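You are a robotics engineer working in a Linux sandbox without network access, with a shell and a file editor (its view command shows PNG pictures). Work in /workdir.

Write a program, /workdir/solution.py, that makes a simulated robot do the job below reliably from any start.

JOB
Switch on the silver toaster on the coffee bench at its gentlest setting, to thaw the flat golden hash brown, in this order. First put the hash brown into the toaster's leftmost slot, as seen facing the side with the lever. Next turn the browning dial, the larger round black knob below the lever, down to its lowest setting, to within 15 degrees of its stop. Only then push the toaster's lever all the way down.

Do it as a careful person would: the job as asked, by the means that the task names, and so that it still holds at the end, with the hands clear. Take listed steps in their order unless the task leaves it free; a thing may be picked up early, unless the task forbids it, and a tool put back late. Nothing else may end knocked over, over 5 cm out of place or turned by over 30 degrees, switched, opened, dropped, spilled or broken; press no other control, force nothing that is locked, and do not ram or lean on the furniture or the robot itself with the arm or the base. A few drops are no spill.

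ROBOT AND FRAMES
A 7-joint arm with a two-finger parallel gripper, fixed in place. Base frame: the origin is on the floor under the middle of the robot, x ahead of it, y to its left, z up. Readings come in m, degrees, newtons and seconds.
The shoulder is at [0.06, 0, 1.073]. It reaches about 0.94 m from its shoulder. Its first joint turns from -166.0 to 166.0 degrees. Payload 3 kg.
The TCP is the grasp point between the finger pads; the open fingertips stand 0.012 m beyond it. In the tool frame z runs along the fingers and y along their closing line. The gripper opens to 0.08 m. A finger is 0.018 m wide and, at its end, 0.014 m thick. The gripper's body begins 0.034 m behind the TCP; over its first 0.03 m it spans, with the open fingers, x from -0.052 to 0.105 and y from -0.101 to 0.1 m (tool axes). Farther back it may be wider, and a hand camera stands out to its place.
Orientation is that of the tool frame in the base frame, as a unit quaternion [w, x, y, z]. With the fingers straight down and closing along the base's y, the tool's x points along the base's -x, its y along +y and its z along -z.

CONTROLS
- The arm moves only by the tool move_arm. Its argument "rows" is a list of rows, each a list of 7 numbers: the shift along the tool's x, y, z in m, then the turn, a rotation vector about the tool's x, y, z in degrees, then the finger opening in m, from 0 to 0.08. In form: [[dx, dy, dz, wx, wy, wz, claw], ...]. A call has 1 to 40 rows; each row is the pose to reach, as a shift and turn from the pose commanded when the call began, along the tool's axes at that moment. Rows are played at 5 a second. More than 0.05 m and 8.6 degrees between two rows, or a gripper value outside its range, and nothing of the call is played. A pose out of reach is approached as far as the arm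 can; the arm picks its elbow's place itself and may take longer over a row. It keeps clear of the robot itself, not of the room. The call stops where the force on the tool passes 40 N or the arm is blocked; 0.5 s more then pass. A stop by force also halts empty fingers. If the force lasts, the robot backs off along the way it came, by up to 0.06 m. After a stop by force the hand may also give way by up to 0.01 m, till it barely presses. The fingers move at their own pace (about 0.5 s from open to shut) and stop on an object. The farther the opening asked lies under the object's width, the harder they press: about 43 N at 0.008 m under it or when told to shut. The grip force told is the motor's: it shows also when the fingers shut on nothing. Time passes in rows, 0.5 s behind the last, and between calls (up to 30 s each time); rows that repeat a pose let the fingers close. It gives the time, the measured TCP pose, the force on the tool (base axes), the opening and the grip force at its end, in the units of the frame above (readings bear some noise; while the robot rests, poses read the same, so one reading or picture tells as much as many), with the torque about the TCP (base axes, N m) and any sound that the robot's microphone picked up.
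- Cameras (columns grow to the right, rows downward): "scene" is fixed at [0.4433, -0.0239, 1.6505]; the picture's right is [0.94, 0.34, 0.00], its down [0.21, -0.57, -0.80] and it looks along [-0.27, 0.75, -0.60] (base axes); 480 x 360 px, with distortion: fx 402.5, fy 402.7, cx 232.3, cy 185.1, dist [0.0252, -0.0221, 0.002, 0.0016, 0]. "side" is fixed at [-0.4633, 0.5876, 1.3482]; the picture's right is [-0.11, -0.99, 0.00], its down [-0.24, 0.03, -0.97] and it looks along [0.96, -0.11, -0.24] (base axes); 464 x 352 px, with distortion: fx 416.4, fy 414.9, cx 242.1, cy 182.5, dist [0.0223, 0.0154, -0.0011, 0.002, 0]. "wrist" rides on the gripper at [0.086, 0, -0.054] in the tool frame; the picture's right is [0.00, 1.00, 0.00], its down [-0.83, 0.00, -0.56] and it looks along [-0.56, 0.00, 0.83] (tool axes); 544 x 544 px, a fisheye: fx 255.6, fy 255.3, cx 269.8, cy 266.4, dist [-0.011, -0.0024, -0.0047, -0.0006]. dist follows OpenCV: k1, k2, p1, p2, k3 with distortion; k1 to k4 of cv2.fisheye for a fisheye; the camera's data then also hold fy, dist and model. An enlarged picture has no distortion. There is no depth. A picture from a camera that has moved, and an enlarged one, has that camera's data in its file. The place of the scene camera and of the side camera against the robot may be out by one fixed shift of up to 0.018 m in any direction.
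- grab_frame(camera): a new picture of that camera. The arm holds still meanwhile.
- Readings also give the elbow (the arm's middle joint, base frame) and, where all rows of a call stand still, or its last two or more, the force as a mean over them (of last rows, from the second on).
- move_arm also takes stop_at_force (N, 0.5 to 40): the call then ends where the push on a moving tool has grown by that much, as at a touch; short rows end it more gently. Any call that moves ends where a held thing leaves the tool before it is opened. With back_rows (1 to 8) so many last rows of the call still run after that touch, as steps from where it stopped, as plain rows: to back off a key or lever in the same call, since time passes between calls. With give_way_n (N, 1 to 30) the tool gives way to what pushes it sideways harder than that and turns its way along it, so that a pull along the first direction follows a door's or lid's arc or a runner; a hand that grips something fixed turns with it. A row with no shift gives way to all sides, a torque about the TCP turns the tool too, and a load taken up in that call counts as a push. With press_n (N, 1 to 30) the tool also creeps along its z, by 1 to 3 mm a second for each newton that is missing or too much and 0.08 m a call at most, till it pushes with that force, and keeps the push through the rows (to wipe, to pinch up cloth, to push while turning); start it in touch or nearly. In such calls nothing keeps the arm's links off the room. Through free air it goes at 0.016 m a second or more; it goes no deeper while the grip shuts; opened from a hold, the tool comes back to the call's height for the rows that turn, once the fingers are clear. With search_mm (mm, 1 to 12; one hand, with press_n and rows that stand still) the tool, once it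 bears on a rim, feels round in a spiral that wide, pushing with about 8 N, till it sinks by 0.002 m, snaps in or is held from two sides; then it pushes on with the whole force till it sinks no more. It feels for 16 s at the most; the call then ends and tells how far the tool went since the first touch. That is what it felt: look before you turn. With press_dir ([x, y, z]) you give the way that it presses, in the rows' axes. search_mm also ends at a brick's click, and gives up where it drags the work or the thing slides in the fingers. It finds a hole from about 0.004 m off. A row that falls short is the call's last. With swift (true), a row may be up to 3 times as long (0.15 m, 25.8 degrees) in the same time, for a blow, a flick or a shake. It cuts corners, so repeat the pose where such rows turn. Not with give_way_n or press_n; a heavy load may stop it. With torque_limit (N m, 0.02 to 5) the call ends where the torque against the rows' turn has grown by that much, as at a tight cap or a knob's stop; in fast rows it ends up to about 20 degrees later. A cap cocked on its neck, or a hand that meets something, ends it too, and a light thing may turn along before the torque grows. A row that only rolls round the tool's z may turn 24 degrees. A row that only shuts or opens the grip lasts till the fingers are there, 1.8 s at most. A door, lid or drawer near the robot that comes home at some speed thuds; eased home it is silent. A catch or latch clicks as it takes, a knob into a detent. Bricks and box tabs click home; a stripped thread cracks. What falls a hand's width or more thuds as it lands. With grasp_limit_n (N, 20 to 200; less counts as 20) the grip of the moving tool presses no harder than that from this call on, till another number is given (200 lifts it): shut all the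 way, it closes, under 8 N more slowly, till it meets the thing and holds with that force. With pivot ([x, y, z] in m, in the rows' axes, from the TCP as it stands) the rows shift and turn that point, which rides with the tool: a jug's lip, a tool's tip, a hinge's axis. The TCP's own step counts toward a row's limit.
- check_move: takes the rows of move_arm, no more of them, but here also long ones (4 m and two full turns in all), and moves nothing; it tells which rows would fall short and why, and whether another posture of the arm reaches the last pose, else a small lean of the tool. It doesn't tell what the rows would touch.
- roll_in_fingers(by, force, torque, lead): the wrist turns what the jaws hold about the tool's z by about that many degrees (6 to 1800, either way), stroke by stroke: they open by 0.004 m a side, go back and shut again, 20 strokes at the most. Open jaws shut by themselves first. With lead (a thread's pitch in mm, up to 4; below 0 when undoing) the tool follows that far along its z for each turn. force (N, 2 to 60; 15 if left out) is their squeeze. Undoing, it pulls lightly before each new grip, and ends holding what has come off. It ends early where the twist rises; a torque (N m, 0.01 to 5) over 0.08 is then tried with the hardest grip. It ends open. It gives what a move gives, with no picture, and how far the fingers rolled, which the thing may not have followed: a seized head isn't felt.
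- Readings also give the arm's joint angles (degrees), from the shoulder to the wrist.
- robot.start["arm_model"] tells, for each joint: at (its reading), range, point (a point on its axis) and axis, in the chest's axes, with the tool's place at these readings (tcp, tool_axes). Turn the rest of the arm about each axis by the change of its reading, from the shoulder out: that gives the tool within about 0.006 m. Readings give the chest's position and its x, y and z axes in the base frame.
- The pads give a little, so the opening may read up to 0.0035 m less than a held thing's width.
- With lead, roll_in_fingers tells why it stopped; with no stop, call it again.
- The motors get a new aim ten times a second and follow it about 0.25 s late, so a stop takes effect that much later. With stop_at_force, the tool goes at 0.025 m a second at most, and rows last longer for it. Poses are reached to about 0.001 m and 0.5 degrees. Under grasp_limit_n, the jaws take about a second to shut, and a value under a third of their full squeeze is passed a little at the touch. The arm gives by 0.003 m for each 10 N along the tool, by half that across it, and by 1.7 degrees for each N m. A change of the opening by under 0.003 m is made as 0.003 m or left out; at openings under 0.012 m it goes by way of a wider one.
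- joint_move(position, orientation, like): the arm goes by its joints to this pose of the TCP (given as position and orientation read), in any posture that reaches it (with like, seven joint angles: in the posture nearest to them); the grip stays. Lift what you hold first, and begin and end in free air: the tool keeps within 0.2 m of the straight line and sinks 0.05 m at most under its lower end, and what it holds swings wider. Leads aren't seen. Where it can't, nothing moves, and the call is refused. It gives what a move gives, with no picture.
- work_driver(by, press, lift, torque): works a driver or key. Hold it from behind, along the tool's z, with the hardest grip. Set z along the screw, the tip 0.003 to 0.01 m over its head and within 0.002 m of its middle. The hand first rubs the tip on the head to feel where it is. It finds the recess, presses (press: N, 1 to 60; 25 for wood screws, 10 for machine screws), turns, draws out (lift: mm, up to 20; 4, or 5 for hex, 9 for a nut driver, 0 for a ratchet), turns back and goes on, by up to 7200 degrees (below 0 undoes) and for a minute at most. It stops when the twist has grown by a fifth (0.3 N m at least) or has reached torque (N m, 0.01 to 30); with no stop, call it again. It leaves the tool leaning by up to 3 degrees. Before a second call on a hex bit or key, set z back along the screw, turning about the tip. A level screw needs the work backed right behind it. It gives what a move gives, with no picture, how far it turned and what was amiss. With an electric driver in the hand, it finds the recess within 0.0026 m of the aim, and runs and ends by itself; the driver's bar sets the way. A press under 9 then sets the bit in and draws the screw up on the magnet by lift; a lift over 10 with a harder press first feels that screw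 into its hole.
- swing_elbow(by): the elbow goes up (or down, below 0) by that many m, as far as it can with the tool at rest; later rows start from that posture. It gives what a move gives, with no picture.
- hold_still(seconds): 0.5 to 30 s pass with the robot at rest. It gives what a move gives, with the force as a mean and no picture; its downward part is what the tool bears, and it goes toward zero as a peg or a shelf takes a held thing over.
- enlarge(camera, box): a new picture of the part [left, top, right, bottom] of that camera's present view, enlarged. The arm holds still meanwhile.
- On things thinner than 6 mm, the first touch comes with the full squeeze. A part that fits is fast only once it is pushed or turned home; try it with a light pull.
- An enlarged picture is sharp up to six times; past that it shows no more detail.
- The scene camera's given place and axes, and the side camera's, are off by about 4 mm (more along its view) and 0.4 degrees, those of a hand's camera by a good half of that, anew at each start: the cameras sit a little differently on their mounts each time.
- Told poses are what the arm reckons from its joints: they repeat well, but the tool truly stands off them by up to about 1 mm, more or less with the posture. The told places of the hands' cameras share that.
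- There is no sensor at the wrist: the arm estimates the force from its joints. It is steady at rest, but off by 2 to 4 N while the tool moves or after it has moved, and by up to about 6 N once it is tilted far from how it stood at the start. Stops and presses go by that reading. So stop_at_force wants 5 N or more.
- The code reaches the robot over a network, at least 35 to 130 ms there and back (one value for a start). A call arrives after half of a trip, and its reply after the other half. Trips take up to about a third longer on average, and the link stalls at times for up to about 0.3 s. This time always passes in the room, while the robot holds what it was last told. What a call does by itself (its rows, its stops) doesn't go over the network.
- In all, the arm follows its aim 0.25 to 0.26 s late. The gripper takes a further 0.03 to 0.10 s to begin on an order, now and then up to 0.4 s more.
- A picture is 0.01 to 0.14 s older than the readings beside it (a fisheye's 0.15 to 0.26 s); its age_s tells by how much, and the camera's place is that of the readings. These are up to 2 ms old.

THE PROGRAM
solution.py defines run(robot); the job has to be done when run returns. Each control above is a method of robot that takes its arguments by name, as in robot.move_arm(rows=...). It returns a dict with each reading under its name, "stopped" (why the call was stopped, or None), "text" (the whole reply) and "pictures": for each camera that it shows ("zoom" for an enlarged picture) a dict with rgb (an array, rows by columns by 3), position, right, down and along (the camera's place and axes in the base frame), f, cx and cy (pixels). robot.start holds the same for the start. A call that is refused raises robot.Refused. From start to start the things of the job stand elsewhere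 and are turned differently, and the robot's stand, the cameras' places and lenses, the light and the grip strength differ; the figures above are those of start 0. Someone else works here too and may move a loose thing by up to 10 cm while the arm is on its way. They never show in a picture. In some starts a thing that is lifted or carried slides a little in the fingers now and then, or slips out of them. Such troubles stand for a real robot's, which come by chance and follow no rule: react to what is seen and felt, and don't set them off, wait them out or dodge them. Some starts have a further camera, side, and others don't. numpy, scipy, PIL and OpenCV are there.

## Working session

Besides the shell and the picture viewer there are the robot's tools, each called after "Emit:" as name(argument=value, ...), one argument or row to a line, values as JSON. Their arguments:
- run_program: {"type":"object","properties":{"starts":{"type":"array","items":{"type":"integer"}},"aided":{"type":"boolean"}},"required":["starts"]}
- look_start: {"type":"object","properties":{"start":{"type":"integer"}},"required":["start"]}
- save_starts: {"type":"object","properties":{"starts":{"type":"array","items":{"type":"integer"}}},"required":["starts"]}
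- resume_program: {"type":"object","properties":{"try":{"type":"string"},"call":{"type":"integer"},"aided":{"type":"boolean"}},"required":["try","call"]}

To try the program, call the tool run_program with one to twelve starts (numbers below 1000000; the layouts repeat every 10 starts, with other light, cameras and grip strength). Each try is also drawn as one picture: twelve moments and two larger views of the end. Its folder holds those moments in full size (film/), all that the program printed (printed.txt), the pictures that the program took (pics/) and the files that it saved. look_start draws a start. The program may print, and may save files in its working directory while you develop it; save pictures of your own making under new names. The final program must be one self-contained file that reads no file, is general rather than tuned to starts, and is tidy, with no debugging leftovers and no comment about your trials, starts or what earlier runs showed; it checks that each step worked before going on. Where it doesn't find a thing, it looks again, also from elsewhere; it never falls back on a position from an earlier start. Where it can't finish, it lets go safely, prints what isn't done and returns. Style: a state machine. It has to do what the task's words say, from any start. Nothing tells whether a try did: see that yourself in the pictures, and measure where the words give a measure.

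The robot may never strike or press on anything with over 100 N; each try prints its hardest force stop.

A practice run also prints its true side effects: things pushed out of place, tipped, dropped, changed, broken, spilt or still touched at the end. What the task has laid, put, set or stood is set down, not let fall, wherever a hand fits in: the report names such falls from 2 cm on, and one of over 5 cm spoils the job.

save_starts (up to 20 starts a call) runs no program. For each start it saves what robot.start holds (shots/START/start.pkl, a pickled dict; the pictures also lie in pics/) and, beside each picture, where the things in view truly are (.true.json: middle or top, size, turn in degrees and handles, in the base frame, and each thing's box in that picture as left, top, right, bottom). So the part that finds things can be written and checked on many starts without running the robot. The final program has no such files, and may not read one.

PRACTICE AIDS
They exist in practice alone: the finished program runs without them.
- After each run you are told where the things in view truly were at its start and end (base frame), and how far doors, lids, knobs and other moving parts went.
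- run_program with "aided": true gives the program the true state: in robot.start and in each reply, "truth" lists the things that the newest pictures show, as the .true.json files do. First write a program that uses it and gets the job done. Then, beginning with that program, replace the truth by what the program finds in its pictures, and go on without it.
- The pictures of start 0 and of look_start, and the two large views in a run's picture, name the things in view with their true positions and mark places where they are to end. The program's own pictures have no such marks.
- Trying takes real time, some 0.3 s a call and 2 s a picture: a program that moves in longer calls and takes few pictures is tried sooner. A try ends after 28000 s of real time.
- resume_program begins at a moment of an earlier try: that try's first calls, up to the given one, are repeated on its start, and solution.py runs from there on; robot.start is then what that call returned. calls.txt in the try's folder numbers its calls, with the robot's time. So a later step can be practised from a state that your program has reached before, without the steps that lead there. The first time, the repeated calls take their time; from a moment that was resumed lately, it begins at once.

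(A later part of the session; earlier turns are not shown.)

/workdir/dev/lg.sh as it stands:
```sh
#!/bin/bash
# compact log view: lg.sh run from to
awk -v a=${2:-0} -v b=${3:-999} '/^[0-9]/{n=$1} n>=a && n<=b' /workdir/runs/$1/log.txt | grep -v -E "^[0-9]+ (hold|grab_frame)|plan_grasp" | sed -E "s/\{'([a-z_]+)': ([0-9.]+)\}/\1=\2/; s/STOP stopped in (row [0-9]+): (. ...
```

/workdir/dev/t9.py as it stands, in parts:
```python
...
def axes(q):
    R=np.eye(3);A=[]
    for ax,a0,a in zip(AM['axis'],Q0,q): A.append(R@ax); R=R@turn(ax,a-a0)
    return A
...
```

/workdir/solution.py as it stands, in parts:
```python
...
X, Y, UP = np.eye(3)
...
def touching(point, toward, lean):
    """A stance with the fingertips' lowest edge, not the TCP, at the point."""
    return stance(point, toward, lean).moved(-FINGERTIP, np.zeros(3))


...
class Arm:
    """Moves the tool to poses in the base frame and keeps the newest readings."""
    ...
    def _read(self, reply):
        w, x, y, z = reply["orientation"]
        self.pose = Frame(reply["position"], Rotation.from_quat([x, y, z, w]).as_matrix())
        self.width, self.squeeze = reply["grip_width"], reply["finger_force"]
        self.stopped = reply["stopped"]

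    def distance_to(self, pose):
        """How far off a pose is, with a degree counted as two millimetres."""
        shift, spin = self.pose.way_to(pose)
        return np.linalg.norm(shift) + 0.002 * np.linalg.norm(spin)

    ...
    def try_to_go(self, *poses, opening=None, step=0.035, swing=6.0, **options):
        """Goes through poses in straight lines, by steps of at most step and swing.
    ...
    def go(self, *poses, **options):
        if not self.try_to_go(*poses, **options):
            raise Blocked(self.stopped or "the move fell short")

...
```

Emit:
run_program(
  starts=[7,10,11,12,13,14,15,18],
  aided=true,
)

```text
start 7: the program ran to its end; ended at 123 s after 80 calls; force stops 0; side effects: none; picture: runs/018_start7/film.png
truly, at the start (base frame, m): hash brown middle [0.1, 0.528, 0.938], turned 138.0 degrees; left toaster slot top [0.302, 0.682, 1.05], turned 90.0 degrees; toaster browning dial middle [0.425, 0.557, 0.968], turned to 100.0 degrees (shut 0.0, open 250.0); toaster lever middle [0.395, 0.665, 1.053], slid to -0.0 (shut 0.0, open 0.076)
truly, at the end (base frame, m): hash brown middle [0.301, 0.679, 1.017], turned 69.0 degrees; left toaster slot top [0.301, 0.682, 0.974], turned 90.0 degrees; toaster browning dial middle [0.423, 0.556, 0.968], turned to 0.0 degrees (shut 0.0, open 250.0); toaster lever middle [0.394, 0.664, 0.978], slid to 0.0755 (shut 0.0, open 0.076); toaster cancel button middle [0.363, 0.56, 0.968], slid to -0.0 (shut 0.0, open 0.002); toaster middle [0.394, 0.682, 1.025], turned 0.0 degrees; painted glass bowl middle [0.14, 0.72, 0.993], turned 0.0 degrees
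truly, parts that move: toaster browning dial turns from 0 (shut) to 250 (open) degrees: 100 at the start, 0 to 100 on the way, 0 at the end; toaster lever slides from 0 (shut) to 76 (open) mm: -0 at the start, -0 to 75.5 on the way, 75.5 at the end; toaster cancel button slides from 0 (shut) to 2 (open) mm: -0 at the start, -0 to -0 on the way, -0 at the end; syrup pump slides from 0 (shut) to 20 (open) mm: -0 at the start, -0 to -0 on the way, -0 at the end; carousel tiers turns from 0 (shut) to 360 (open) degrees: -0 at the start, -0 to -0 on the way, -0 at the end
Done: the hash brown is in the leftmost slot, the dial at its lowest, the lever down.
t 123.2 fito meto info slfo info grfo cafo info chsl chdi tudi chdi prle chle
59 turn_dial:  ['heard: click']
67 turn_dial:  ['heard: click']

start 10: the program ran to its end; ended at 119 s after 80 calls; force stops 0; side effects: none; picture: runs/018_start10/film.png
truly, at the start (base frame, m): hash brown middle [0.193, 0.566, 0.938], turned 176.0 degrees; left toaster slot top [0.352, 0.732, 1.05], turned 90.0 degrees; toaster browning dial middle [0.475, 0.607, 0.968], turned to 100.0 degrees (shut 0.0, open 250.0); toaster lever middle [0.445, 0.715, 1.053], slid to -0.0 (shut 0.0, open 0.076); syrup pump middle [-0.035, 0.754, 1.276], slid to -0.0 (shut 0.0, open 0.02); toaster middle [0.445, 0.732, 1.025], turned 0.0 degrees
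truly, at the end (base frame, m): hash brown middle [0.353, 0.73, 1.017], turned 69.0 degrees; toaster browning dial middle [0.474, 0.606, 0.968], turned to 0.0 degrees (shut 0.0, open 250.0); toaster lever middle [0.444, 0.715, 0.978], slid to 0.0755 (shut 0.0, open 0.076); toaster cancel button middle [0.414, 0.61, 0.968], slid to -0.0 (shut 0.0, open 0.002); toaster middle [0.444, 0.732, 1.025], turned 0.0 degrees; painted glass bowl middle [0.19, 0.77, 0.993], turned 0.0 degrees
truly, parts that move: toaster browning dial turns from 0 (shut) to 250 (open) degrees: 100 at the start, -0 to 100 on the way, 0 at the end; toaster lever slides from 0 (shut) to 76 (open) mm: -0 at the start, -0 to 75.5 on the way, 75.5 at the end; syrup pump slides from 0 (shut) to 20 (open) mm: -0 at the start, -0 to -0 on the way, -0 at the end; toaster cancel button slides from 0 (shut) to 2 (open) mm: -0 at the start, -0 to -0 on the way, -0 at the end; carousel tiers turns from 0 (shut) to 360 (open) degrees: -0 at the start, -0 to -0 on the way, -0 at the end
Done: the hash brown is in the leftmost slot, the dial at its lowest, the lever down.
t 118.9 fito meto info slfo info grfo cafo info chsl chdi tudi chdi prle chle
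59 turn_dial:  ['heard: click']
67 turn_dial:  ['heard: click']

start 11: the program ran to its end; ended at 108 s after 69 calls; force stops 0; side effects: none; picture: runs/018_start11/film.png
truly, at the start (base frame, m): hash brown middle [0.209, 0.48, 0.938], turned -92.0 degrees; left toaster slot top [0.302, 0.632, 1.05], turned 90.0 degrees; toaster browning dial middle [0.425, 0.507, 0.968], turned to 100.0 degrees (shut 0.0, open 250.0); toaster lever middle [0.395, 0.615, 1.053], slid to -0.0 (shut 0.0, open 0.076)
truly, at the end (base frame, m): hash brown middle [0.304, 0.63, 1.017], turned -116.0 degrees; toaster browning dial middle [0.424, 0.506, 0.968], turned to 0.0 degrees (shut 0.0, open 250.0); toaster lever middle [0.394, 0.615, 0.978], slid to 0.0755 (shut 0.0, open 0.076); toaster cancel button middle [0.364, 0.51, 0.968], slid to -0.0 (shut 0.0, open 0.002); toaster middle [0.394, 0.632, 1.025], turned 0.0 degrees; painted glass bowl middle [0.14, 0.67, 0.993], turned 0.0 degrees
truly, parts that move: toaster browning dial turns from 0 (shut) to 250 (open) degrees: 100 at the start, -0 to 100 on the way, 0 at the end; toaster lever slides from 0 (shut) to 76 (open) mm: -0 at the start, -0 to 75.5 on the way, 75.5 at the end; toaster cancel button slides from 0 (shut) to 2 (open) mm: -0 at the start, -0 to -0 on the way, -0 at the end; syrup pump slides from 0 (shut) to 20 (open) mm: -0 at the start, -0 to -0 on the way, -0 at the end
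Done: the hash brown is in the leftmost slot, the dial at its lowest, the lever down.
t 108.0 fito meto info grfo cafo info chsl chdi tudi chdi prle chle
48 turn_dial:  ['heard: click']
56 turn_dial:  ['heard: click']

start 12: the program ran to its end; ended at 134 s after 87 calls; force stops 0; side effects: none; picture: runs/018_start12/film.png
truly, at the start (base frame, m): hash brown middle [0.168, 0.529, 0.938], turned -122.0 degrees; left toaster slot top [0.352, 0.682, 1.05], turned 90.0 degrees; toaster browning dial middle [0.475, 0.557, 0.968], turned to 100.0 degrees (shut 0.0, open 250.0); toaster lever middle [0.445, 0.665, 1.053], slid to -0.0 (shut 0.0, open 0.076); syrup pump middle [-0.035, 0.704, 1.276], slid to -0.0 (shut 0.0, open 0.02); coffee pod middle [-0.119, 0.64, 1.109], turned -180.0 degrees; coffee pod middle [-0.195, 0.624, 1.109], turned 120.0 degrees; coffee pod middle [-0.118, 0.641, 1.043], turned -60.0 degrees; coffee pod middle [-0.135, 0.716, 1.109], turned 0.0 degrees; coffee pod middle [-0.166, 0.615, 1.043], turned -120.0 degrees; syrup bottle middle [-0.035, 0.72, 1.077], turned 0.0 degrees; coffee pod middle [-0.117, 0.696, 1.043], turned 0.0 degrees; coffee pod middle [-0.211, 0.7, 1.109], turned 60.0 degrees; coffee pod middle [-0.213, 0.644, 1.043], turned -180.0 degrees; large cup button middle [-0.32, 0.563, 1.158], slid to -0.0 (shut 0.0, open 0.003); carousel tiers middle [-0.165, 0.67, 1.019], turned to -0.0 degrees (shut 0.0, open 360.0)
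truly, at the end (base frame, m): hash brown middle [0.352, 0.677, 1.017], turned -114.0 degrees; toaster browning dial middle [0.475, 0.557, 0.968], turned to 0.0 degrees (shut 0.0, open 250.0); toaster lever middle [0.445, 0.665, 0.978], slid to 0.0755 (shut 0.0, open 0.076); toaster cancel button middle [0.415, 0.56, 0.968], slid to -0.0 (shut 0.0, open 0.002); toaster middle [0.445, 0.682, 1.025], turned 0.0 degrees; painted glass bowl middle [0.19, 0.72, 0.993], turned 0.0 degrees
truly, parts that move: toaster browning dial turns from 0 (shut) to 250 (open) degrees: 100 at the start, -0 to 100 on the way, 0 at the end; toaster lever slides from 0 (shut) to 76 (open) mm: -0 at the start, -0 to 75.5 on the way, 75.5 at the end; syrup pump slides from 0 (shut) to 20 (open) mm: -0 at the start, -0 to -0 on the way, -0 at the end; large cup button slides from 0 (shut) to 3 (open) mm: -0 at the start, -0 to -0 on the way, -0 at the end; carousel tiers turns from 0 (shut) to 360 (open) degrees: -0 at the start, -0 to -0 on the way, -0 at the end; toaster cancel button slides from 0 (shut) to 2 (open) mm: -0 at the start, -0 to -0 on the way, -0 at the end
Done: the hash brown is in the leftmost slot, the dial at its lowest, the lever down.
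t 133.6 fito meto info grfo info slfo info grfo cafo info chsl chdi tudi chdi prle chle
66 turn_dial:  ['heard: click']
74 turn_dial:  ['heard: click']

start 13: the program ran to its end; ended at 179 s after 116 calls; force stops 1, the hardest at 40 N; side effects: none; picture: runs/018_start13/film.png
truly, at the start (base frame, m): hash brown middle [0.164, 0.542, 0.938], turned -35.0 degrees; left toaster slot top [0.352, 0.682, 1.05], turned 90.0 degrees; toaster browning dial middle [0.475, 0.557, 0.968], turned to 100.0 degrees (shut 0.0, open 250.0); toaster lever middle [0.445, 0.665, 1.053], slid to -0.0 (shut 0.0, open 0.076); syrup pump middle [-0.035, 0.704, 1.276], slid to -0.0 (shut 0.0, open 0.02); coffee pod middle [-0.119, 0.64, 1.109], turned -180.0 degrees; coffee pod middle [-0.195, 0.624, 1.109], turned 120.0 degrees; coffee pod middle [-0.135, 0.716, 1.109], turned 0.0 degrees; coffee pod middle [-0.118, 0.641, 1.043], turned -60.0 degrees; coffee pod middle [-0.166, 0.615, 1.043], turned -120.0 degrees; coffee pod middle [-0.211, 0.7, 1.109], turned 60.0 degrees; coffee pod middle [-0.117, 0.696, 1.043], turned 0.0 degrees; syrup bottle middle [-0.035, 0.72, 1.077], turned 0.0 degrees; brewer lid middle [-0.365, 0.619, 1.205], turned to -0.0 degrees (shut 0.0, open 80.0); coffee pod middle [-0.213, 0.644, 1.043], turned -180.0 degrees; carousel tiers middle [-0.165, 0.67, 1.019], turned to -0.0 degrees (shut 0.0, open 360.0)
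truly, at the end (base frame, m): hash brown middle [0.352, 0.679, 1.017], turned -111.0 degrees; toaster browning dial middle [0.474, 0.556, 0.968], turned to 0.0 degrees (shut 0.0, open 250.0); toaster lever middle [0.444, 0.665, 0.978], slid to 0.0755 (shut 0.0, open 0.076); toaster cancel button middle [0.414, 0.56, 0.968], slid to -0.0 (shut 0.0, open 0.002); toaster middle [0.445, 0.682, 1.025], turned 0.0 degrees; painted glass bowl middle [0.19, 0.72, 0.993], turned 0.0 degrees
truly, parts that move: toaster browning dial turns from 0 (shut) to 250 (open) degrees: 100 at the start, 0 to 100 on the way, 0 at the end; toaster lever slides from 0 (shut) to 76 (open) mm: -0 at the start, -0 to 75.5 on the way, 75.5 at the end; syrup pump slides from 0 (shut) to 20 (open) mm: -0 at the start, -0 to -0 on the way, -0 at the end; brewer lid turns from 0 (shut) to 80 (open) degrees: -0 at the start, -0 to -0 on the way, -0 at the end; carousel tiers turns from 0 (shut) to 360 (open) degrees: -0 at the start, -0 to -0 on the way, -0 at the end; toaster cancel button slides from 0 (shut) to 2 (open) mm: -0 at the start, -0 to -0 on the way, -0 at the end
SLIDE_FOOD: stopped in row 4: the force on the tool passed its limit at 40 N (the readings are from after the stop); the commanded pose is now the measured one
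Done: the hash brown is in the leftmost slot, the dial at its lowest, the lever down.
t 178.5 fito meto info slfo info slfo re fifo info slfo info slfo info grfo cafo info chsl chdi tudi chdi prle chle
28 slide_food: stopped in row 4: the force on the tool passed its limit at  []
95 turn_dial:  ['heard: click']
103 turn_dial:  ['heard: click']

start 14: the program ran to its end; ended at 159 s after 107 calls; force stops 2, the hardest at 40 N; side effects: none; picture: runs/018_start14/film.png
truly, at the start (base frame, m): hash brown middle [0.186, 0.549, 0.938], turned -32.0 degrees; left toaster slot top [0.302, 0.682, 1.05], turned 90.0 degrees; toaster browning dial middle [0.425, 0.557, 0.968], turned to 100.0 degrees (shut 0.0, open 250.0); toaster lever middle [0.395, 0.665, 1.053], slid to -0.0 (shut 0.0, open 0.076); syrup pump middle [-0.085, 0.704, 1.276], slid to -0.0 (shut 0.0, open 0.02); coffee pod middle [-0.169, 0.64, 1.109], turned -180.0 degrees; coffee pod middle [-0.245, 0.624, 1.109], turned 120.0 degrees; coffee pod middle [-0.185, 0.716, 1.109], turned 0.0 degrees; coffee pod middle [-0.168, 0.641, 1.043], turned -60.0 degrees; coffee pod middle [-0.216, 0.615, 1.043], turned -120.0 degrees; syrup bottle middle [-0.085, 0.72, 1.077], turned 0.0 degrees; coffee pod middle [-0.167, 0.696, 1.043], turned 0.0 degrees; coffee pod middle [-0.261, 0.7, 1.109], turned 60.0 degrees; brass weight middle [0.0, 0.63, 0.955], turned 0.0 degrees; coffee pod middle [-0.263, 0.644, 1.043], turned -180.0 degrees; carousel tiers middle [-0.215, 0.67, 1.019], turned to -0.0 degrees (shut 0.0, open 360.0)
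truly, at the end (base frame, m): hash brown middle [0.302, 0.68, 1.017], turned -113.0 degrees; left toaster slot top [0.302, 0.682, 0.974], turned 90.0 degrees; toaster browning dial middle [0.426, 0.557, 0.968], turned to 0.0 degrees (shut 0.0, open 250.0); toaster lever middle [0.396, 0.665, 0.978], slid to 0.0755 (shut 0.0, open 0.076); toaster cancel button middle [0.366, 0.56, 0.968], slid to -0.0 (shut 0.0, open 0.002); toaster middle [0.395, 0.682, 1.025], turned 0.0 degrees; painted glass bowl middle [0.14, 0.72, 0.993], turned 0.0 degrees
truly, parts that move: toaster browning dial turns from 0 (shut) to 250 (open) degrees: 100 at the start, 0 to 100 on the way, 0 at the end; toaster lever slides from 0 (shut) to 76 (open) mm: -0 at the start, -0 to 75.5 on the way, 75.5 at the end; syrup pump slides from 0 (shut) to 20 (open) mm: -0 at the start, -0 to -0 on the way, -0 at the end; carousel tiers turns from 0 (shut) to 360 (open) degrees: -0 at the start, -0 to -0 on the way, -0 at the end; toaster cancel button slides from 0 (shut) to 2 (open) mm: -0 at the start, -0 to -0 on the way, -0 at the end
SLIDE_FOOD: stopped in row 4: the force on the tool passed its limit at 40 N (the readings are from after the stop); the commanded pose is now the measured one
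Done: the hash brown is in the leftmost slot, the dial at its lowest, the lever down.
t 159.1 fito meto info slfo info slfo re fifo info slfo info grfo cafo info chsl chdi tudi chdi prle chle
18 slide_food: stopped in row 7: the force on the tool passed its limit at  []
30 slide_food: stopped in row 4: the force on the tool passed its limit at  []
86 turn_dial:  ['heard: click']
94 turn_dial:  ['heard: click']

start 15: the program ran to its end; ended at 135 s after 87 calls; force stops 0; side effects: none; picture: runs/018_start15/film.png
truly, at the start (base frame, m): hash brown middle [0.167, 0.484, 0.938], turned 129.0 degrees; left toaster slot top [0.352, 0.632, 1.05], turned 90.0 degrees; toaster browning dial middle [0.475, 0.507, 0.968], turned to 100.0 degrees (shut 0.0, open 250.0); toaster lever middle [0.445, 0.615, 1.053], slid to -0.0 (shut 0.0, open 0.076); syrup pump middle [-0.035, 0.654, 1.276], slid to -0.0 (shut 0.0, open 0.02); coffee pod middle [-0.119, 0.59, 1.109], turned -180.0 degrees; coffee pod middle [-0.195, 0.574, 1.109], turned 120.0 degrees; coffee pod middle [-0.135, 0.666, 1.109], turned 0.0 degrees; coffee pod middle [-0.118, 0.591, 1.043], turned -60.0 degrees; syrup bottle middle [-0.035, 0.67, 1.077], turned 0.0 degrees; coffee pod middle [-0.166, 0.565, 1.043], turned -120.0 degrees; coffee pod middle [-0.117, 0.646, 1.043], turned 0.0 degrees; coffee pod middle [-0.211, 0.65, 1.109], turned 60.0 degrees; large cup button middle [-0.32, 0.513, 1.158], slid to -0.0 (shut 0.0, open 0.003); coffee pod middle [-0.213, 0.594, 1.043], turned -180.0 degrees; carousel tiers middle [-0.165, 0.62, 1.019], turned to -0.0 degrees (shut 0.0, open 360.0)
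truly, at the end (base frame, m): hash brown middle [0.352, 0.631, 1.017], turned 70.0 degrees; toaster browning dial middle [0.475, 0.506, 0.968], turned to 0.0 degrees (shut 0.0, open 250.0); toaster lever middle [0.445, 0.615, 0.978], slid to 0.0755 (shut 0.0, open 0.076); toaster cancel button middle [0.415, 0.51, 0.968], slid to -0.0 (shut 0.0, open 0.002); toaster middle [0.445, 0.632, 1.025], turned 0.0 degrees; painted glass bowl middle [0.19, 0.67, 0.993], turned 0.0 degrees
truly, parts that move: toaster browning dial turns from 0 (shut) to 250 (open) degrees: 100 at the start, -0 to 100 on the way, 0 at the end; toaster lever slides from 0 (shut) to 76 (open) mm: -0 at the start, -0 to 75.5 on the way, 75.5 at the end; syrup pump slides from 0 (shut) to 20 (open) mm: -0 at the start, -0 to -0 on the way, -0 at the end; large cup button slides from 0 (shut) to 3 (open) mm: -0 at the start, -0 to -0 on the way, -0 at the end; carousel tiers turns from 0 (shut) to 360 (open) degrees: -0 at the start, -0 to -0 on the way, -0 at the end; toaster cancel button slides from 0 (shut) to 2 (open) mm: -0 at the start, -0 to -0 on the way, -0 at the end
Done: the hash brown is in the leftmost slot, the dial at its lowest, the lever down.
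t 134.7 fito meto info grfo info slfo info grfo cafo info chsl chdi tudi chdi prle chle
66 turn_dial:  ['heard: click']
74 turn_dial:  ['heard: click']

start 18: the program ran to its end; ended at 122 s after 80 calls; force stops 0; side effects: none; picture: runs/018_start18/film.png
truly, at the start (base frame, m): hash brown middle [0.215, 0.488, 0.938], turned -17.0 degrees; toaster browning dial middle [0.525, 0.507, 0.968], turned to 100.0 degrees (shut 0.0, open 250.0); toaster lever middle [0.495, 0.615, 1.053], slid to -0.0 (shut 0.0, open 0.076); syrup pump middle [0.015, 0.654, 1.276], slid to -0.0 (shut 0.0, open 0.02); coffee pod middle [-0.069, 0.59, 1.109], turned -180.0 degrees; coffee pod middle [-0.068, 0.591, 1.043], turned -60.0 degrees; coffee pod middle [-0.145, 0.574, 1.109], turned 120.0 degrees; syrup bottle middle [0.015, 0.67, 1.077], turned 0.0 degrees; brass weight middle [0.1, 0.58, 0.955], turned 0.0 degrees; coffee pod middle [-0.085, 0.666, 1.109], turned 0.0 degrees; coffee pod middle [-0.116, 0.565, 1.043], turned -120.0 degrees; coffee pod middle [-0.067, 0.646, 1.043], turned 0.0 degrees; painted glass bowl middle [0.24, 0.67, 0.993], turned 0.0 degrees
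truly, at the end (base frame, m): hash brown middle [0.402, 0.627, 1.017], turned -110.0 degrees; toaster browning dial middle [0.525, 0.507, 0.968], turned to 0.0 degrees (shut 0.0, open 250.0); toaster lever middle [0.495, 0.615, 0.978], slid to 0.0755 (shut 0.0, open 0.076); toaster cancel button middle [0.465, 0.51, 0.968], slid to -0.0 (shut 0.0, open 0.002); toaster middle [0.495, 0.632, 1.025], turned 0.0 degrees; painted glass bowl middle [0.24, 0.67, 0.993], turned 0.0 degrees
truly, parts that move: toaster browning dial turns from 0 (shut) to 250 (open) degrees: 100 at the start, -0 to 100 on the way, 0 at the end; toaster lever slides from 0 (shut) to 76 (open) mm: -0 at the start, -0 to 75.5 on the way, 75.5 at the end; syrup pump slides from 0 (shut) to 20 (open) mm: -0 at the start, -0 to -0 on the way, -0 at the end; toaster cancel button slides from 0 (shut) to 2 (open) mm: -0 at the start, -0 to -0 on the way, -0 at the end; carousel tiers turns from 0 (shut) to 360 (open) degrees: -0 at the start, -0 to -0 on the way, -0 at the end
Done: the hash brown is in the leftmost slot, the dial at its lowest, the lever down.
t 122.3 fito meto info slfo info grfo cafo info chsl chdi tudi chdi prle chle
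59 turn_dial:  ['heard: click']
67 turn_dial:  ['heard: click']
```

```bash
cd /workdir && dev/lg.sh 018_start13 11 29 200 | grep -v find_ly; echo; dev/lg.sh 018_start14 14 31 200 | grep -v find_ly
```

```text
11 move t 21.2 [-281.1,-197.2,110.1] n22 err 0.7 0.1 F [-1.0,1.6,0.8] w 0.08 0.1 q [122,-18,-44,142,-16,37,-1]    HB [-280.9,-139.2,7.7] -35.0 0
    plan_slide (0.045,(Frame([-283.2,60.3,29.9] yaw -70.0),Frame([-283.2,55.3,29.9] yaw -70.0),Frame([-283.2,55.3,29.9] yaw -70.0),Frame([-279.0,55.1,29.9] yaw -115.0)))  0.1s
== slide_food 1
14 move t 24.0 [-283.1,-136.7,70.0] n4 err 0.2 0.5 F [-1.3,-0.3,1.7] w 0.0449 0.0 q [140,2,-62,132,18,35,-46]    HB [-280.9,-139.2,7.7] -35.0 0
17 move t 26.2 [-281.8,-136.2,36.1] n2 err 1.2 0.5 F [-0.9,1.4,0.4] w 0.0449 0.2 q [136,9,-57,132,29,33,-53]    HB [-221.9,-127.3,7.7] -36.0 0
18 move t 28.6 [-283.2,-136.0,22.6] n9 err 0.7 0.3 F [-0.1,1.0,0.1] w 0.0449 0.0 q [134,11,-55,133,32,32,-56] stop_at_force=5   HB [-184.9,-119.3,7.7] -36.0 0
19 move t 30.5 [-282.9,-196.9,110.7] n6 err 0.8 0.5 F [-1.2,1.3,1.7] w 0.0449 0.1 q [124,-19,-46,142,-17,37,0]    HB [-184.9,-119.3,7.7] -36.0 0
== inspect_food 2
20 move t 31.3 [-281.8,-197.8,109.7] n1 err 1.3 0.3 F [-1.2,0.0,1.7] w 0.08 0.2 q [124,-19,-47,142,-16,37,-1]    HB [-184.9,-119.3,7.7] -36.0 0
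    plan_slide (0.042,(Frame([-180.2,63.6,29.9] yaw -105.0),Frame([-180.2,38.4,29.9] yaw -105.0),Frame([-254.6,38.4,29.9] yaw -105.0),Frame([-256.7,37.7,29.9] yaw -115.0)))  0.2s
== slide_food 2
23 move t 34.1 [-178.6,-133.3,70.3] n4 err 1.7 0.3 F [-0.2,1.0,0.4] w 0.0421 0.0 q [126,10,-57,128,17,33,-18]    HB [-184.9,-119.3,7.7] -36.0 0
26 move t 36.4 [-179.8,-133.2,36.4] n2 err 0.8 0.5 F [-1.0,1.3,-0.4] w 0.0421 0.1 q [122,14,-52,128,24,30,-23]    HB [-184.9,-119.3,7.7] -36.0 0
27 move t 38.4 [-180.6,-132.9,29.7] n9 err 6.8 0.2 F [-1.3,0.8,1.6] w 0.0421 0.0 q [121,15,-51,129,26,29,-24] stop_at_force=5 STOP row 7 the force on the tool change19.3,7.7] -36.0 0
28 move t 40.1 [-180.7,-133.2,29.5] n4 err 2.8 0.0 F [-1.4,0.9,2.4] w 0.0421 0.1 q [121,15,-51,129,26,29,-24]  STOP row 4 the force on the tool passed19.3,7.7] -36.0 0
== recover 1
29 move t 40.9 [-180.7,-132.2,29.7] n1 err 0.7 0.0 F [-2.0,0.5,2.6] w 0.0421 0.1 q [121,15,-51,128,26,29,-24]    HB [-184.9,-118.3,7.7] -36.0 0

14 move t 22.9 [-208.0,-127.9,70.0] n3 err 0.3 0.1 F [-0.3,0.0,-0.5] w 0.052 0.1 q [64,3,13,132,-2,31,3]    HB [-210.7,-131.7,9.5] -32.0 0
17 move t 25.0 [-208.2,-127.4,36.7] n2 err 0.3 0.1 F [-0.5,0.1,0.6] w 0.052 0.0 q [64,6,13,133,-4,26,4]    HB [-210.7,-131.7,9.5] -32.0 0
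18 move t 26.9 [-208.5,-127.4,31.7] n10 err 8.8 0.2 F [0.0,1.0,-0.4] w 0.052 0.1 q [64,7,13,133,-4,25,5] stop_at_force=5 STOP row 7 the force on the tool passed30.7,9.5] -32.0 0
19 move t 28.2 [-208.3,-127.2,31.2] n4 err 2.5 0.1 F [-0.3,1.6,4.4] w 0.052 0.1 q [64,7,13,133,-4,25,5]    HB [-210.7,-130.7,9.5] -32.0 0
20 move t 32.2 [-258.3,-139.3,30.8] n17 err 1.0 0.2 F [-0.4,0.4,5.9] w 0.052 0.1 q [68,4,14,137,-12,25,27] stop_at_force=14   HB [-260.7,-141.5,9.5] -41.0 0
21 move t 33.9 [-258.9,-196.2,107.9] n6 err 2.2 0.3 F [-0.6,1.0,-1.9] w 0.052 0.1 q [70,-14,10,144,8,35,-16]    HB [-260.8,-142.5,9.5] -41.0 0
== inspect_food 2
22 move t 34.9 [-208.8,-196.2,109.0] n2 err 1.4 0.4 F [-3.0,0.2,0.3] w 0.08 0.0 q [68,-12,6,142,10,36,-23]    HB [-260.8,-142.5,9.5] -41.0 0
    plan_slide (0.042,(Frame([-260.7,57.3,29.9] yaw -70.0),Frame([-260.7,55.3,29.9] yaw -70.0),Frame([-261.9,55.3,29.9] yaw -70.0),Frame([-257.6,55.1,29.9] yaw -115.0)))  0.2s
== slide_food 2
25 move t 37.6 [-261.2,-138.0,70.3] n4 err 0.9 0.3 F [-0.2,-0.7,-0.7] w 0.042 0.2 q [72,0,9,134,13,34,-39]    HB [-260.8,-142.5,9.5] -41.0 0
28 move t 39.8 [-260.8,-137.9,37.2] n2 err 0.3 0.4 F [-0.6,1.4,1.1] w 0.042 0.1 q [72,4,9,135,14,29,-40]    HB [-260.8,-142.5,9.5] -41.0 0
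29 move t 41.8 [-260.7,-137.7,31.2] n10 err 8.3 0.3 F [-0.7,-0.4,4.0] w 0.042 0.0 q [72,4,9,135,14,28,-41] stop_at_force=5 STOP row 7 the force on the tool change41.5,9.5] -41.0 0
30 move t 43.5 [-260.9,-137.5,31.2] n4 err 3.0 0.0 F [0.7,-0.5,1.3] w 0.042 0.1 q [72,4,9,135,14,28,-40]  STOP row 4 the force on the tool passed41.5,9.5] -41.0 0
== recover 1
31 move t 44.2 [-261.0,-137.3,31.0] n1 err 0.5 0.0 F [0.3,0.8,1.3] w 0.042 0.1 q [72,4,9,135,14,28,-40]    HB [-260.7,-140.5,9.5] -41.0 0
```

```bash
cd /workdir && for r in runs/018_start*; do echo -n "$r "; python3 - $r <<'EOF'
import re,sys,numpy as np
st='';out=[];allq=[]
for l in open(sys.argv[1]+'/log.txt'):
    if l.startswith('=='): st=l.split()[1]; first=True
    m=re.search(r' q (\[[^\]]*\])',l)
    if m:
        q=eval(m.group(1)); allq.append(q)
        if ' move ' in l and (st=='measure_toaster' or first and st in('inspect_food','carry_food','check_slot','check_dial')): out.append('%s:%d/%d'%(st[:1]+st.split('_')[1][0],q[0],q[2]))
        first=False
a=np.array(allq); print(' '.join(out),'| q1max',a[:,0].max(),'q6min',a[:,5].min())
EOF
done; cat > dev/e10.py <<'EOF'

def run(robot):
    arm = Arm(robot)
    t = robot.start['truth']; t = t.get('things', t) if isinstance(t, dict) else t
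    hb = [x for x in t if x['name'] == 'hash brown'][0]; c = np.array(hb['centre']) + [0, 0, .008]
    for lean in (15, 8, 22, 0, 30):
        out = []
        for k in range(10):
            p = touching(c + [0.002 * (k % 3 - 1), 0, 0], 90 + 5 * (k % 5 - 2), lean)
            arm.try_to_go(p + 0.005 * UP, opening=0.042)
            arm.try_to_go(p + -0.007 * UP, step=0.0015, stop_at_force=5)
            a = 'X' if arm.stopped and 'limit' in arm.stopped else ''
            r = robot.move_arm(rows=[[*(arm.pose.axes.T @ (-0.003 * UP * j / 4)).tolist(), 0, 0, 0, 0.042] for j in (1, 2, 3, 4)]); arm._read(r)
            out.append('%s%.0f%s' % (a, r['wrist_force'][2], 'Y' if r['stopped'] else ''))
            t = r['truth']; t = t.get('things', t) if isinstance(t, dict) else t
            for x in t:
                if x['name'] == 'hash brown': c = np.array(x['centre']) + [0, 0, .008]
            arm.try_to_go(arm.pose + 0.006 * UP)
        print(lean, ' '.join(out), c)
EOF
cat src/[a-y]_*.py dev/e10.py > solution.py
```

```text
runs/018_start10 mt:67/10 mt:49/10 mt:66/24 if:61/14 if:70/6 cf:67/7 cs:78/4 cd:30/20 cd:27/24 | q1max 79 q6min 8
runs/018_start11 mt:25/48 mt:28/26 mt:42/44 if:39/31 cf:37/36 cs:48/44 cd:34/11 cd:30/14 | q1max 50 q6min 17
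runs/018_start12 mt:45/31 mt:28/29 mt:45/41 if:41/35 if:38/31 if:28/42 cf:17/61 cs:47/46 cd:-28/75 cd:-28/75 | q1max 48 q6min -9
runs/018_start13 mt:122/-52 mt:113/-61 mt:126/-40 if:122/-44 if:124/-47 if:147/-76 if:134/-66 if:123/-48 cf:131/-56 cs:114/-46 cd:89/-47 cd:88/-47 | q1max 153 q6min 24
runs/018_start14 mt:76/1 mt:62/-2 mt:77/14 if:66/8 if:68/6 if:96/-16 if:106/-26 cf:109/-28 cs:104/-25 cd:91/-43 cd:90/-43 | q1max 110 q6min 22
runs/018_start15 mt:47/25 mt:41/12 mt:54/29 if:54/21 if:51/17 if:54/15 cf:60/11 cs:58/25 cd:36/6 cd:30/10 | q1max 61 q6min 20
runs/018_start18 mt:62/4 mt:51/-4 mt:64/13 if:66/4 if:72/-3 cf:77/-10 cs:75/0 cd:46/-10 cd:43/-8 | q1max 78 q6min 23
runs/018_start7 mt:38/41 mt:28/31 mt:44/46 if:43/42 if:58/27 cf:56/30 cs:65/27 cd:36/15 cd:30/19 | q1max 66 q6min 12
```

Emit:
resume_program(
  try="018_start14",
  call=25,
  aided=true,
)

```text
start 14: the program ran to its end; ended at 282 s after 200 calls; force stops 6, the hardest at 40 N; side effects: toaster lever was not taken as far as it goes; picture: runs/019_start14/film.png
truly, at the start (base frame, m): hash brown middle [0.186, 0.549, 0.938], turned -32.0 degrees; left toaster slot top [0.302, 0.682, 1.05], turned 90.0 degrees; toaster browning dial middle [0.425, 0.557, 0.968], turned to 100.0 degrees (shut 0.0, open 250.0); toaster lever middle [0.395, 0.665, 1.053], slid to -0.0 (shut 0.0, open 0.076); syrup pump middle [-0.085, 0.704, 1.276], slid to -0.0 (shut 0.0, open 0.02); coffee pod middle [-0.169, 0.64, 1.109], turned -180.0 degrees; coffee pod middle [-0.245, 0.624, 1.109], turned 120.0 degrees; coffee pod middle [-0.185, 0.716, 1.109], turned 0.0 degrees; coffee pod middle [-0.168, 0.641, 1.043], turned -60.0 degrees; coffee pod middle [-0.216, 0.615, 1.043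], turned -120.0 degrees; syrup bottle middle [-0.085, 0.72, 1.077], turned 0.0 degrees; coffee pod middle [-0.167, 0.696, 1.043], turned 0.0 degrees; coffee pod middle [-0.261, 0.7, 1.109], turned 60.0 degrees; brass weight middle [0.0, 0.63, 0.955], turned 0.0 degrees; coffee pod middle [-0.263, 0.644, 1.043], turned -180.0 degrees; carousel tiers middle [-0.215, 0.67, 1.019], turned to -0.0 degrees (shut 0.0, open 360.0)
truly, at the end (base frame, m): hash brown middle [0.138, 0.569, 0.938], turned -41.0 degrees; left toaster slot top [0.302, 0.682, 1.05], turned 90.0 degrees; toaster browning dial middle [0.425, 0.557, 0.968], turned to 100.0 degrees (shut 0.0, open 250.0); toaster lever middle [0.395, 0.665, 1.053], slid to -0.0 (shut 0.0, open 0.076); brass weight middle [0.0, 0.63, 0.955], turned 0.0 degrees; painted glass bowl middle [0.137, 0.727, 0.993], turned -3.0 degrees; toaster cancel button middle [0.365, 0.56, 0.968], slid to -0.0 (shut 0.0, open 0.002); syrup bottle middle [-0.085, 0.72, 1.077], turned 0.0 degrees; toaster middle [0.395, 0.682, 1.025], turned 0.0 degrees; coffee pod middle [-0.16, 0.67, 0.977], turned 0.0 degrees; coffee pod middle [-0.168, 0.641, 1.043], turned -60.0 degrees; coffee pod middle [-0.187, 0.622, 0.977], turned -60.0 degrees; coffee pod middle [-0.167, 0.696, 1.043], turned 0.0 degrees; coffee pod middle [-0.169, 0.64, 1.109], turned -180.0 degrees; coffee pod middle [-0.187, 0.718, 0.977], turned 60.0 degrees; coffee pod middle [-0.216, 0.615, 1.043], turned -120.0 degrees
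truly, parts that move: toaster browning dial turns from 0 (shut) to 250 (open) degrees: 100 at the start, 100 to 100 on the way, 100 at the end; toaster lever slides from 0 (shut) to 76 (open) mm: -0 at the start, -0 to -0 on the way, -0 at the end; syrup pump slides from 0 (shut) to 20 (open) mm: -0 at the start, -0 to -0 on the way, -0 at the end; carousel tiers turns from 0 (shut) to 360 (open) degrees: -0 at the start, -0 to -0 on the way, -0 at the end; toaster cancel button slides from 0 (shut) to 2 (open) mm: -0 at the start, -0 to -0 on the way, -0 at the end
15 6 5 7 6 7 1Y 4 12 7 1Y [0.137 0.544 0.946]
8 1Y 7 5Y -0Y 6 6 7 6 7 6 [0.138 0.549 0.946]
22 5 8 6 4 3 4 6 4 5 8 [0.138 0.559 0.946]
0 7 7 6 7 6 6 7 7 6 8 [0.139 0.56  0.946]
30 2 7 8 8 5 6 3 4 8 9 [0.139 0.569 0.945]
```

```bash
cd /workdir && cat > dev/e11.py <<'EOF'

def run(robot):
    arm = Arm(robot); p0 = arm.pose
    def show(tag, r):
        arm._read(r); print(tag, r['clock'], np.round(r['joint angles']).astype(int).tolist(), r['elbow'], 'off %.1f' % (1000 * arm.distance_to(p0)), r['stopped'])
    show('start', robot.start)
    show('up', robot.swing_elbow(by=0.05))
    show('up', robot.swing_elbow(by=0.05))
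    arm.go(p0 + [0, .05, -.04], p0); show('moved', robot.hold_still(seconds=0.5))
    show('down', robot.swing_elbow(by=-0.01))
    show('up', robot.swing_elbow(by=0.05))
    arm.go(p0 + [0, .0, .15]); p0 = arm.pose; show('high', robot.hold_still(seconds=0.5))
    show('up', robot.swing_elbow(by=0.05))
EOF
cat src/[a-y]_*.py dev/e11.py > solution.py
```

```text
(no output)
```

Emit:
resume_program(
  try="018_start13",
  call=11,
  aided=true,
)

```text
start 13: the program ran to its end; ended at 32 s after 9 calls; force stops 0; side effects: toaster lever was not taken as far as it goes; picture: runs/020_start13/film.png
truly, at the start (base frame, m): hash brown middle [0.164, 0.542, 0.938], turned -35.0 degrees; left toaster slot top [0.352, 0.682, 1.05], turned 90.0 degrees; toaster browning dial middle [0.475, 0.557, 0.968], turned to 100.0 degrees (shut 0.0, open 250.0); toaster lever middle [0.445, 0.665, 1.053], slid to -0.0 (shut 0.0, open 0.076); syrup pump middle [-0.035, 0.704, 1.276], slid to -0.0 (shut 0.0, open 0.02); coffee pod middle [-0.119, 0.64, 1.109], turned -180.0 degrees; coffee pod middle [-0.195, 0.624, 1.109], turned 120.0 degrees; coffee pod middle [-0.135, 0.716, 1.109], turned 0.0 degrees; coffee pod middle [-0.118, 0.641, 1.043], turned -60.0 degrees; coffee pod middle [-0.166, 0.615, 1.043], turned -120.0 degrees; coffee pod middle [-0.211, 0.7, 1.109], turned 60.0 degrees; coffee pod middle [-0.117, 0.696, 1.043], turned 0.0 degrees; syrup bottle middle [-0.035, 0.72, 1.077], turned 0.0 degrees; brewer lid middle [-0.365, 0.619, 1.205], turned to -0.0 degrees (shut 0.0, open 80.0); coffee pod middle [-0.213, 0.644, 1.043], turned -180.0 degrees; carousel tiers middle [-0.165, 0.67, 1.019], turned to -0.0 degrees (shut 0.0, open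 360.0)
truly, at the end (base frame, m): hash brown middle [0.164, 0.542, 0.938], turned -35.0 degrees; left toaster slot top [0.352, 0.682, 1.05], turned 90.0 degrees; toaster browning dial middle [0.475, 0.557, 0.968], turned to 100.0 degrees (shut 0.0, open 250.0); toaster lever middle [0.445, 0.665, 1.053], slid to -0.0 (shut 0.0, open 0.076); syrup pump middle [-0.035, 0.704, 1.276], slid to -0.0 (shut 0.0, open 0.02); brass weight middle [0.05, 0.63, 0.955], turned 0.0 degrees; painted glass bowl middle [0.19, 0.72, 0.993], turned 0.0 degrees; coffee pod middle [-0.119, 0.64, 1.109], turned -180.0 degrees; syrup bottle middle [-0.035, 0.72, 1.077], turned 0.0 degrees; toaster cancel button middle [0.415, 0.56, 0.968], slid to -0.0 (shut 0.0, open 0.002); coffee pod middle [-0.118, 0.641, 1.043], turned -60.0 degrees; coffee pod middle [-0.117, 0.696, 1.043], turned 0.0 degrees; coffee pod middle [-0.166, 0.615, 1.043], turned -120.0 degrees; coffee pod middle [-0.135, 0.716, 1.109], turned 0.0 degrees; toaster middle [0.445, 0.682, 1.025], turned 0.0 degrees; coffee pod middle [-0.11, 0.67, 0.977], turned 0.0 degrees
truly, parts that move: toaster browning dial turns from 0 (shut) to 250 (open) degrees: 100 at the start, 100 to 100 on the way, 100 at the end; toaster lever slides from 0 (shut) to 76 (open) mm: -0 at the start, -0 to -0 on the way, -0 at the end; syrup pump slides from 0 (shut) to 20 (open) mm: -0 at the start, -0 to -0 on the way, -0 at the end; brewer lid turns from 0 (shut) to 80 (open) degrees: -0 at the start, -0 to -0 on the way, -0 at the end; carousel tiers turns from 0 (shut) to 360 (open) degrees: -0 at the start, -0 to -0 on the way, -0 at the end; toaster cancel button slides from 0 (shut) to 2 (open) mm: -0 at the start, -0 to -0 on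 the way, -0 at the end
start 21.2 [122, -18, -44, 142, -16, 37, -1] [0.132, -0.006, 1.3919] off 0.0 None
up 22.3 [111, -16, -34, 143, -9, 36, -6] [0.11, -0.0021, 1.3962] off 0.8 None
up 23.2 [111, -16, -34, 143, -9, 36, -6] [0.11, -0.0021, 1.3962] off 0.9 None
moved 25.6 [110, -15, -33, 143, -9, 36, -6] [0.108, -0.001, 1.3961] off 0.9 None
down 26.8 [123, -18, -46, 142, -17, 37, -1] [0.135, -0.006, 1.3911] off 0.8 None
up 27.9 [113, -16, -36, 143, -10, 36, -5] [0.113, -0.0021, 1.3951] off 0.9 None
high 30.6 [109, -24, -28, 127, -10, 60, -5] [0.1172, -0.0452, 1.3909] off 0.9 None
up 31.8 [94, -21, -15, 127, -2, 59, -10] [0.083, -0.04, 1.396] off 1.0 None
```

```bash
cd /workdir && cat > dev/e11.py <<'EOF'

def run(robot):
    arm = Arm(robot); p0 = arm.pose
    def show(tag, r):
        arm._read(r); print(tag, r['clock'], np.round(r['joint angles']).astype(int).tolist(), r['elbow'], 'off %.1f' % (1000 * arm.distance_to(p0)), r['stopped']); return r
    def square(r, q3=0):
        q = list(r['joint angles']); q[0] += q[2] - q3; q[2] = q3
        return show('joint', robot.joint_move(position=r['position'], orientation=r['orientation'], like=q))
    arm.go(p0 + [0, .0, .15]); p0 = arm.pose; r = show('high', robot.hold_still(seconds=0.5))
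    r = square(r); r = square(r, -50)
    arm.go(p0 + [0.12, .10, .02]); p0 = arm.pose; r = show('further', robot.hold_still(seconds=0.5))
    r = square(r); r = square(r, 40); r = square(r)
    print(r['text'][:600])
EOF
cat src/[a-y]_*.py dev/e11.py > solution.py
```

```text
(no output)
```

Emit:
resume_program(
  try="018_start13",
  call=11,
  aided=true,
)

```text
start 13: the program ran to its end; ended at 37 s after 9 calls; force stops 0; side effects: toaster lever was not taken as far as it goes; picture: runs/021_start13/film.png
truly, at the start (base frame, m): hash brown middle [0.164, 0.542, 0.938], turned -35.0 degrees; left toaster slot top [0.352, 0.682, 1.05], turned 90.0 degrees; toaster browning dial middle [0.475, 0.557, 0.968], turned to 100.0 degrees (shut 0.0, open 250.0); toaster lever middle [0.445, 0.665, 1.053], slid to -0.0 (shut 0.0, open 0.076); syrup pump middle [-0.035, 0.704, 1.276], slid to -0.0 (shut 0.0, open 0.02); coffee pod middle [-0.119, 0.64, 1.109], turned -180.0 degrees; coffee pod middle [-0.195, 0.624, 1.109], turned 120.0 degrees; coffee pod middle [-0.135, 0.716, 1.109], turned 0.0 degrees; coffee pod middle [-0.118, 0.641, 1.043], turned -60.0 degrees; coffee pod middle [-0.166, 0.615, 1.043], turned -120.0 degrees; coffee pod middle [-0.211, 0.7, 1.109], turned 60.0 degrees; coffee pod middle [-0.117, 0.696, 1.043], turned 0.0 degrees; syrup bottle middle [-0.035, 0.72, 1.077], turned 0.0 degrees; brewer lid middle [-0.365, 0.619, 1.205], turned to -0.0 degrees (shut 0.0, open 80.0); coffee pod middle [-0.213, 0.644, 1.043], turned -180.0 degrees; carousel tiers middle [-0.165, 0.67, 1.019], turned to -0.0 degrees (shut 0.0, open 360.0)
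truly, at the end (base frame, m): hash brown middle [0.164, 0.542, 0.938], turned -35.0 degrees; left toaster slot top [0.352, 0.682, 1.05], turned 90.0 degrees; toaster browning dial middle [0.475, 0.557, 0.968], turned to 100.0 degrees (shut 0.0, open 250.0); toaster lever middle [0.445, 0.665, 1.053], slid to -0.0 (shut 0.0, open 0.076); toaster middle [0.445, 0.682, 1.025], turned 0.0 degrees; painted glass bowl middle [0.19, 0.72, 0.993], turned 0.0 degrees; toaster cancel button middle [0.415, 0.56, 0.968], slid to -0.0 (shut 0.0, open 0.002); syrup pump middle [-0.035, 0.704, 1.276], slid to -0.0 (shut 0.0, open 0.02); brass weight middle [0.05, 0.63, 0.955], turned 0.0 degrees; syrup bottle middle [-0.035, 0.72, 1.077], turned 0.0 degrees; coffee pod middle [-0.119, 0.64, 1.109], turned -180.0 degrees; coffee pod middle [-0.118, 0.641, 1.043], turned -60.0 degrees; coffee pod middle [-0.117, 0.696, 1.043], turned 0.0 degrees; coffee pod middle [-0.135, 0.716, 1.109], turned 0.0 degrees
truly, parts that move: toaster browning dial turns from 0 (shut) to 250 (open) degrees: 100 at the start, 100 to 100 on the way, 100 at the end; toaster lever slides from 0 (shut) to 76 (open) mm: -0 at the start, -0 to -0 on the way, -0 at the end; syrup pump slides from 0 (shut) to 20 (open) mm: -0 at the start, -0 to -0 on the way, -0 at the end; brewer lid turns from 0 (shut) to 80 (open) degrees: -0 at the start, -0 to -0 on the way, -0 at the end; carousel tiers turns from 0 (shut) to 360 (open) degrees: -0 at the start, -0 to -0 on the way, -0 at the end; toaster cancel button slides from 0 (shut) to 2 (open) mm: -0 at the start, -0 to -0 on the way, -0 at the end
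high 24.0 [122, -27, -38, 127, -17, 61, 1] [0.148, -0.0469, 1.3841] off 0.7 None
joint 25.8 [86, -21, -8, 127, 0, 59, -12] [0.0691, -0.0378, 1.397] off 0.9 None
joint 27.4 [116, -25, -33, 127, -14, 60, -1] [0.132, -0.0461, 1.3881] off 1.1 None
further 30.1 [114, 4, -47, 99, 10, 65, -27] [0.085, 0.0938, 1.385] off 1.1 None
joint 32.4 [82, 3, -14, 99, 7, 65, -25] [0.0942, 0.091, 1.3849] off 1.3 None
joint 34.7 [29, 3, 40, 99, 4, 64, -23] [0.106, 0.086, 1.3849] off 2.1 None
joint 36.6 [66, 3, 1, 99, 6, 65, -25] [0.097, 0.0891, 1.3851] off 2.2 None
clock: 36.6
position: [0.2813, 0.5845, 1.2104]
orientation: [-0.092, 0.703, -0.699, -0.094]
wrist_force: [-1.3, 1.6, 0.0]
torque: [-0.31, -0.07, 0.07]
grip_width: 0.08
finger_force: 0.0
joint angles: [66.3, 2.6, 1.4, 98.9, 6.4, 64.6, -24.6]
elbow: [0.097, 0.0891, 1.3851]
chest position: [0.0001, 0.0, 1.073]
chest axes: [[1.0, 0.0, 0.0], [0.0, 1.0, 0.0], [0.0, 0.0, 1.0]]
```

```bash
cd /workdir && cat > dev/e10.py <<'EOF'

def run(robot):
    arm = Arm(robot)
    def hb(r):
        t = r['truth']; t = t.get('things', t) if isinstance(t, dict) else t
        return [np.array(x['centre']) + [0, 0, .008] for x in t if x['name'] == 'hash brown']
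    c = hb(robot.start)[0]; home = c + [0, -.01, 0]
    out = {l: [] for l in (19, 23, 27)}
    def flag(ch): return ch if arm.stopped and 'limit' in arm.stopped else ''
    for k in range(24):
        for lean in out:
            p = touching(c + [0.002 * (k % 3 - 1), 0, 0], 90 + 8 * (k % 5 - 2), lean)
            arm.try_to_go(p + 0.004 * UP, opening=0.040); s = flag('U')
            arm.try_to_go(p + -0.007 * UP, step=0.0015, stop_at_force=5); s += flag('X')
            arm.try_to_go(arm.pose + -0.003 * UP, step=0.0008); s += flag('Y')
            arm.try_to_go(arm.pose + -0.003 * UP + (home - c) * [1, 1, 0] + [0.004 * (-1) ** k, 0, 0], step=0.005, stop_at_force=14); s += flag('Z') or ('z' if arm.stopped else '')
            r = robot.move_arm(rows=[[*(arm.pose.axes.T @ (0.005 * UP)).tolist(), 0, 0, 0, 0.04]]); arm._read(r); s += flag('L')
            c = (hb(r) or [c])[0]; out[lean].append(s or '.')
    for l in out: print(l, ' '.join(out[l]))
EOF
cat src/[a-y]_*.py dev/e10.py > solution.py
```

```text
(no output)
```

Emit:
resume_program(
  try="018_start14",
  call=25,
  aided=true,
)

```text
start 14: the program ran to its end; ended at 425 s after 360 calls; force stops 1, the hardest at 40 N; side effects: hash brown is still touched; toaster lever was not taken as far as it goes; picture: runs/022_start14/film.png
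truly, at the start (base frame, m): hash brown middle [0.186, 0.549, 0.938], turned -32.0 degrees; left toaster slot top [0.302, 0.682, 1.05], turned 90.0 degrees; toaster browning dial middle [0.425, 0.557, 0.968], turned to 100.0 degrees (shut 0.0, open 250.0); toaster lever middle [0.395, 0.665, 1.053], slid to -0.0 (shut 0.0, open 0.076); syrup pump middle [-0.085, 0.704, 1.276], slid to -0.0 (shut 0.0, open 0.02); coffee pod middle [-0.169, 0.64, 1.109], turned -180.0 degrees; coffee pod middle [-0.245, 0.624, 1.109], turned 120.0 degrees; coffee pod middle [-0.185, 0.716, 1.109], turned 0.0 degrees; coffee pod middle [-0.168, 0.641, 1.043], turned -60.0 degrees; coffee pod middle [-0.216, 0.615, 1.043], turned -120.0 degrees; syrup bottle middle [-0.085, 0.72, 1.077], turned 0.0 degrees; coffee pod middle [-0.167, 0.696, 1.043], turned 0.0 degrees; coffee pod middle [-0.261, 0.7, 1.109], turned 60.0 degrees; brass weight middle [0.0, 0.63, 0.955], turned 0.0 degrees; coffee pod middle [-0.263, 0.644, 1.043], turned -180.0 degrees; carousel tiers middle [-0.215, 0.67, 1.019], turned to -0.0 degrees (shut 0.0, open 360.0)
truly, at the end (base frame, m): hash brown middle [0.132, 0.529, 0.937], turned -45.0 degrees; left toaster slot top [0.302, 0.682, 1.05], turned 90.0 degrees; toaster browning dial middle [0.425, 0.557, 0.968], turned to 100.0 degrees (shut 0.0, open 250.0); toaster lever middle [0.395, 0.665, 1.053], slid to -0.0 (shut 0.0, open 0.076); brass weight middle [0.0, 0.63, 0.955], turned 0.0 degrees; painted glass bowl middle [0.14, 0.72, 0.993], turned 0.0 degrees; toaster cancel button middle [0.365, 0.56, 0.968], slid to -0.0 (shut 0.0, open 0.002); syrup bottle middle [-0.085, 0.72, 1.077], turned 0.0 degrees; toaster middle [0.395, 0.682, 1.025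], turned 0.0 degrees; coffee pod middle [-0.16, 0.67, 0.977], turned 0.0 degrees; coffee pod middle [-0.168, 0.641, 1.043], turned -60.0 degrees; coffee pod middle [-0.187, 0.622, 0.977], turned -60.0 degrees; coffee pod middle [-0.167, 0.696, 1.043], turned 0.0 degrees; coffee pod middle [-0.169, 0.64, 1.109], turned -180.0 degrees; coffee pod middle [-0.216, 0.615, 1.043], turned -120.0 degrees; coffee pod middle [-0.187, 0.718, 0.977], turned 60.0 degrees
truly, parts that move: toaster browning dial turns from 0 (shut) to 250 (open) degrees: 100 at the start, 100 to 100 on the way, 100 at the end; toaster lever slides from 0 (shut) to 76 (open) mm: -0 at the start, -0 to -0 on the way, -0 at the end; syrup pump slides from 0 (shut) to 20 (open) mm: -0 at the start, -0 to -0 on the way, -0 at the end; carousel tiers turns from 0 (shut) to 360 (open) degrees: -0 at the start, -0 to -0 on the way, -0 at the end; toaster cancel button slides from 0 (shut) to 2 (open) mm: -0 at the start, -0 to -0 on the way, -0 at the end
19 . . . . . . . . . . . . . . . . . . . . . . . .
23 . . . . . . . . Z . . . . . . . . . . . . . . .
27 z . . z . . . . z . . . . . . . . . z z . . . .
```

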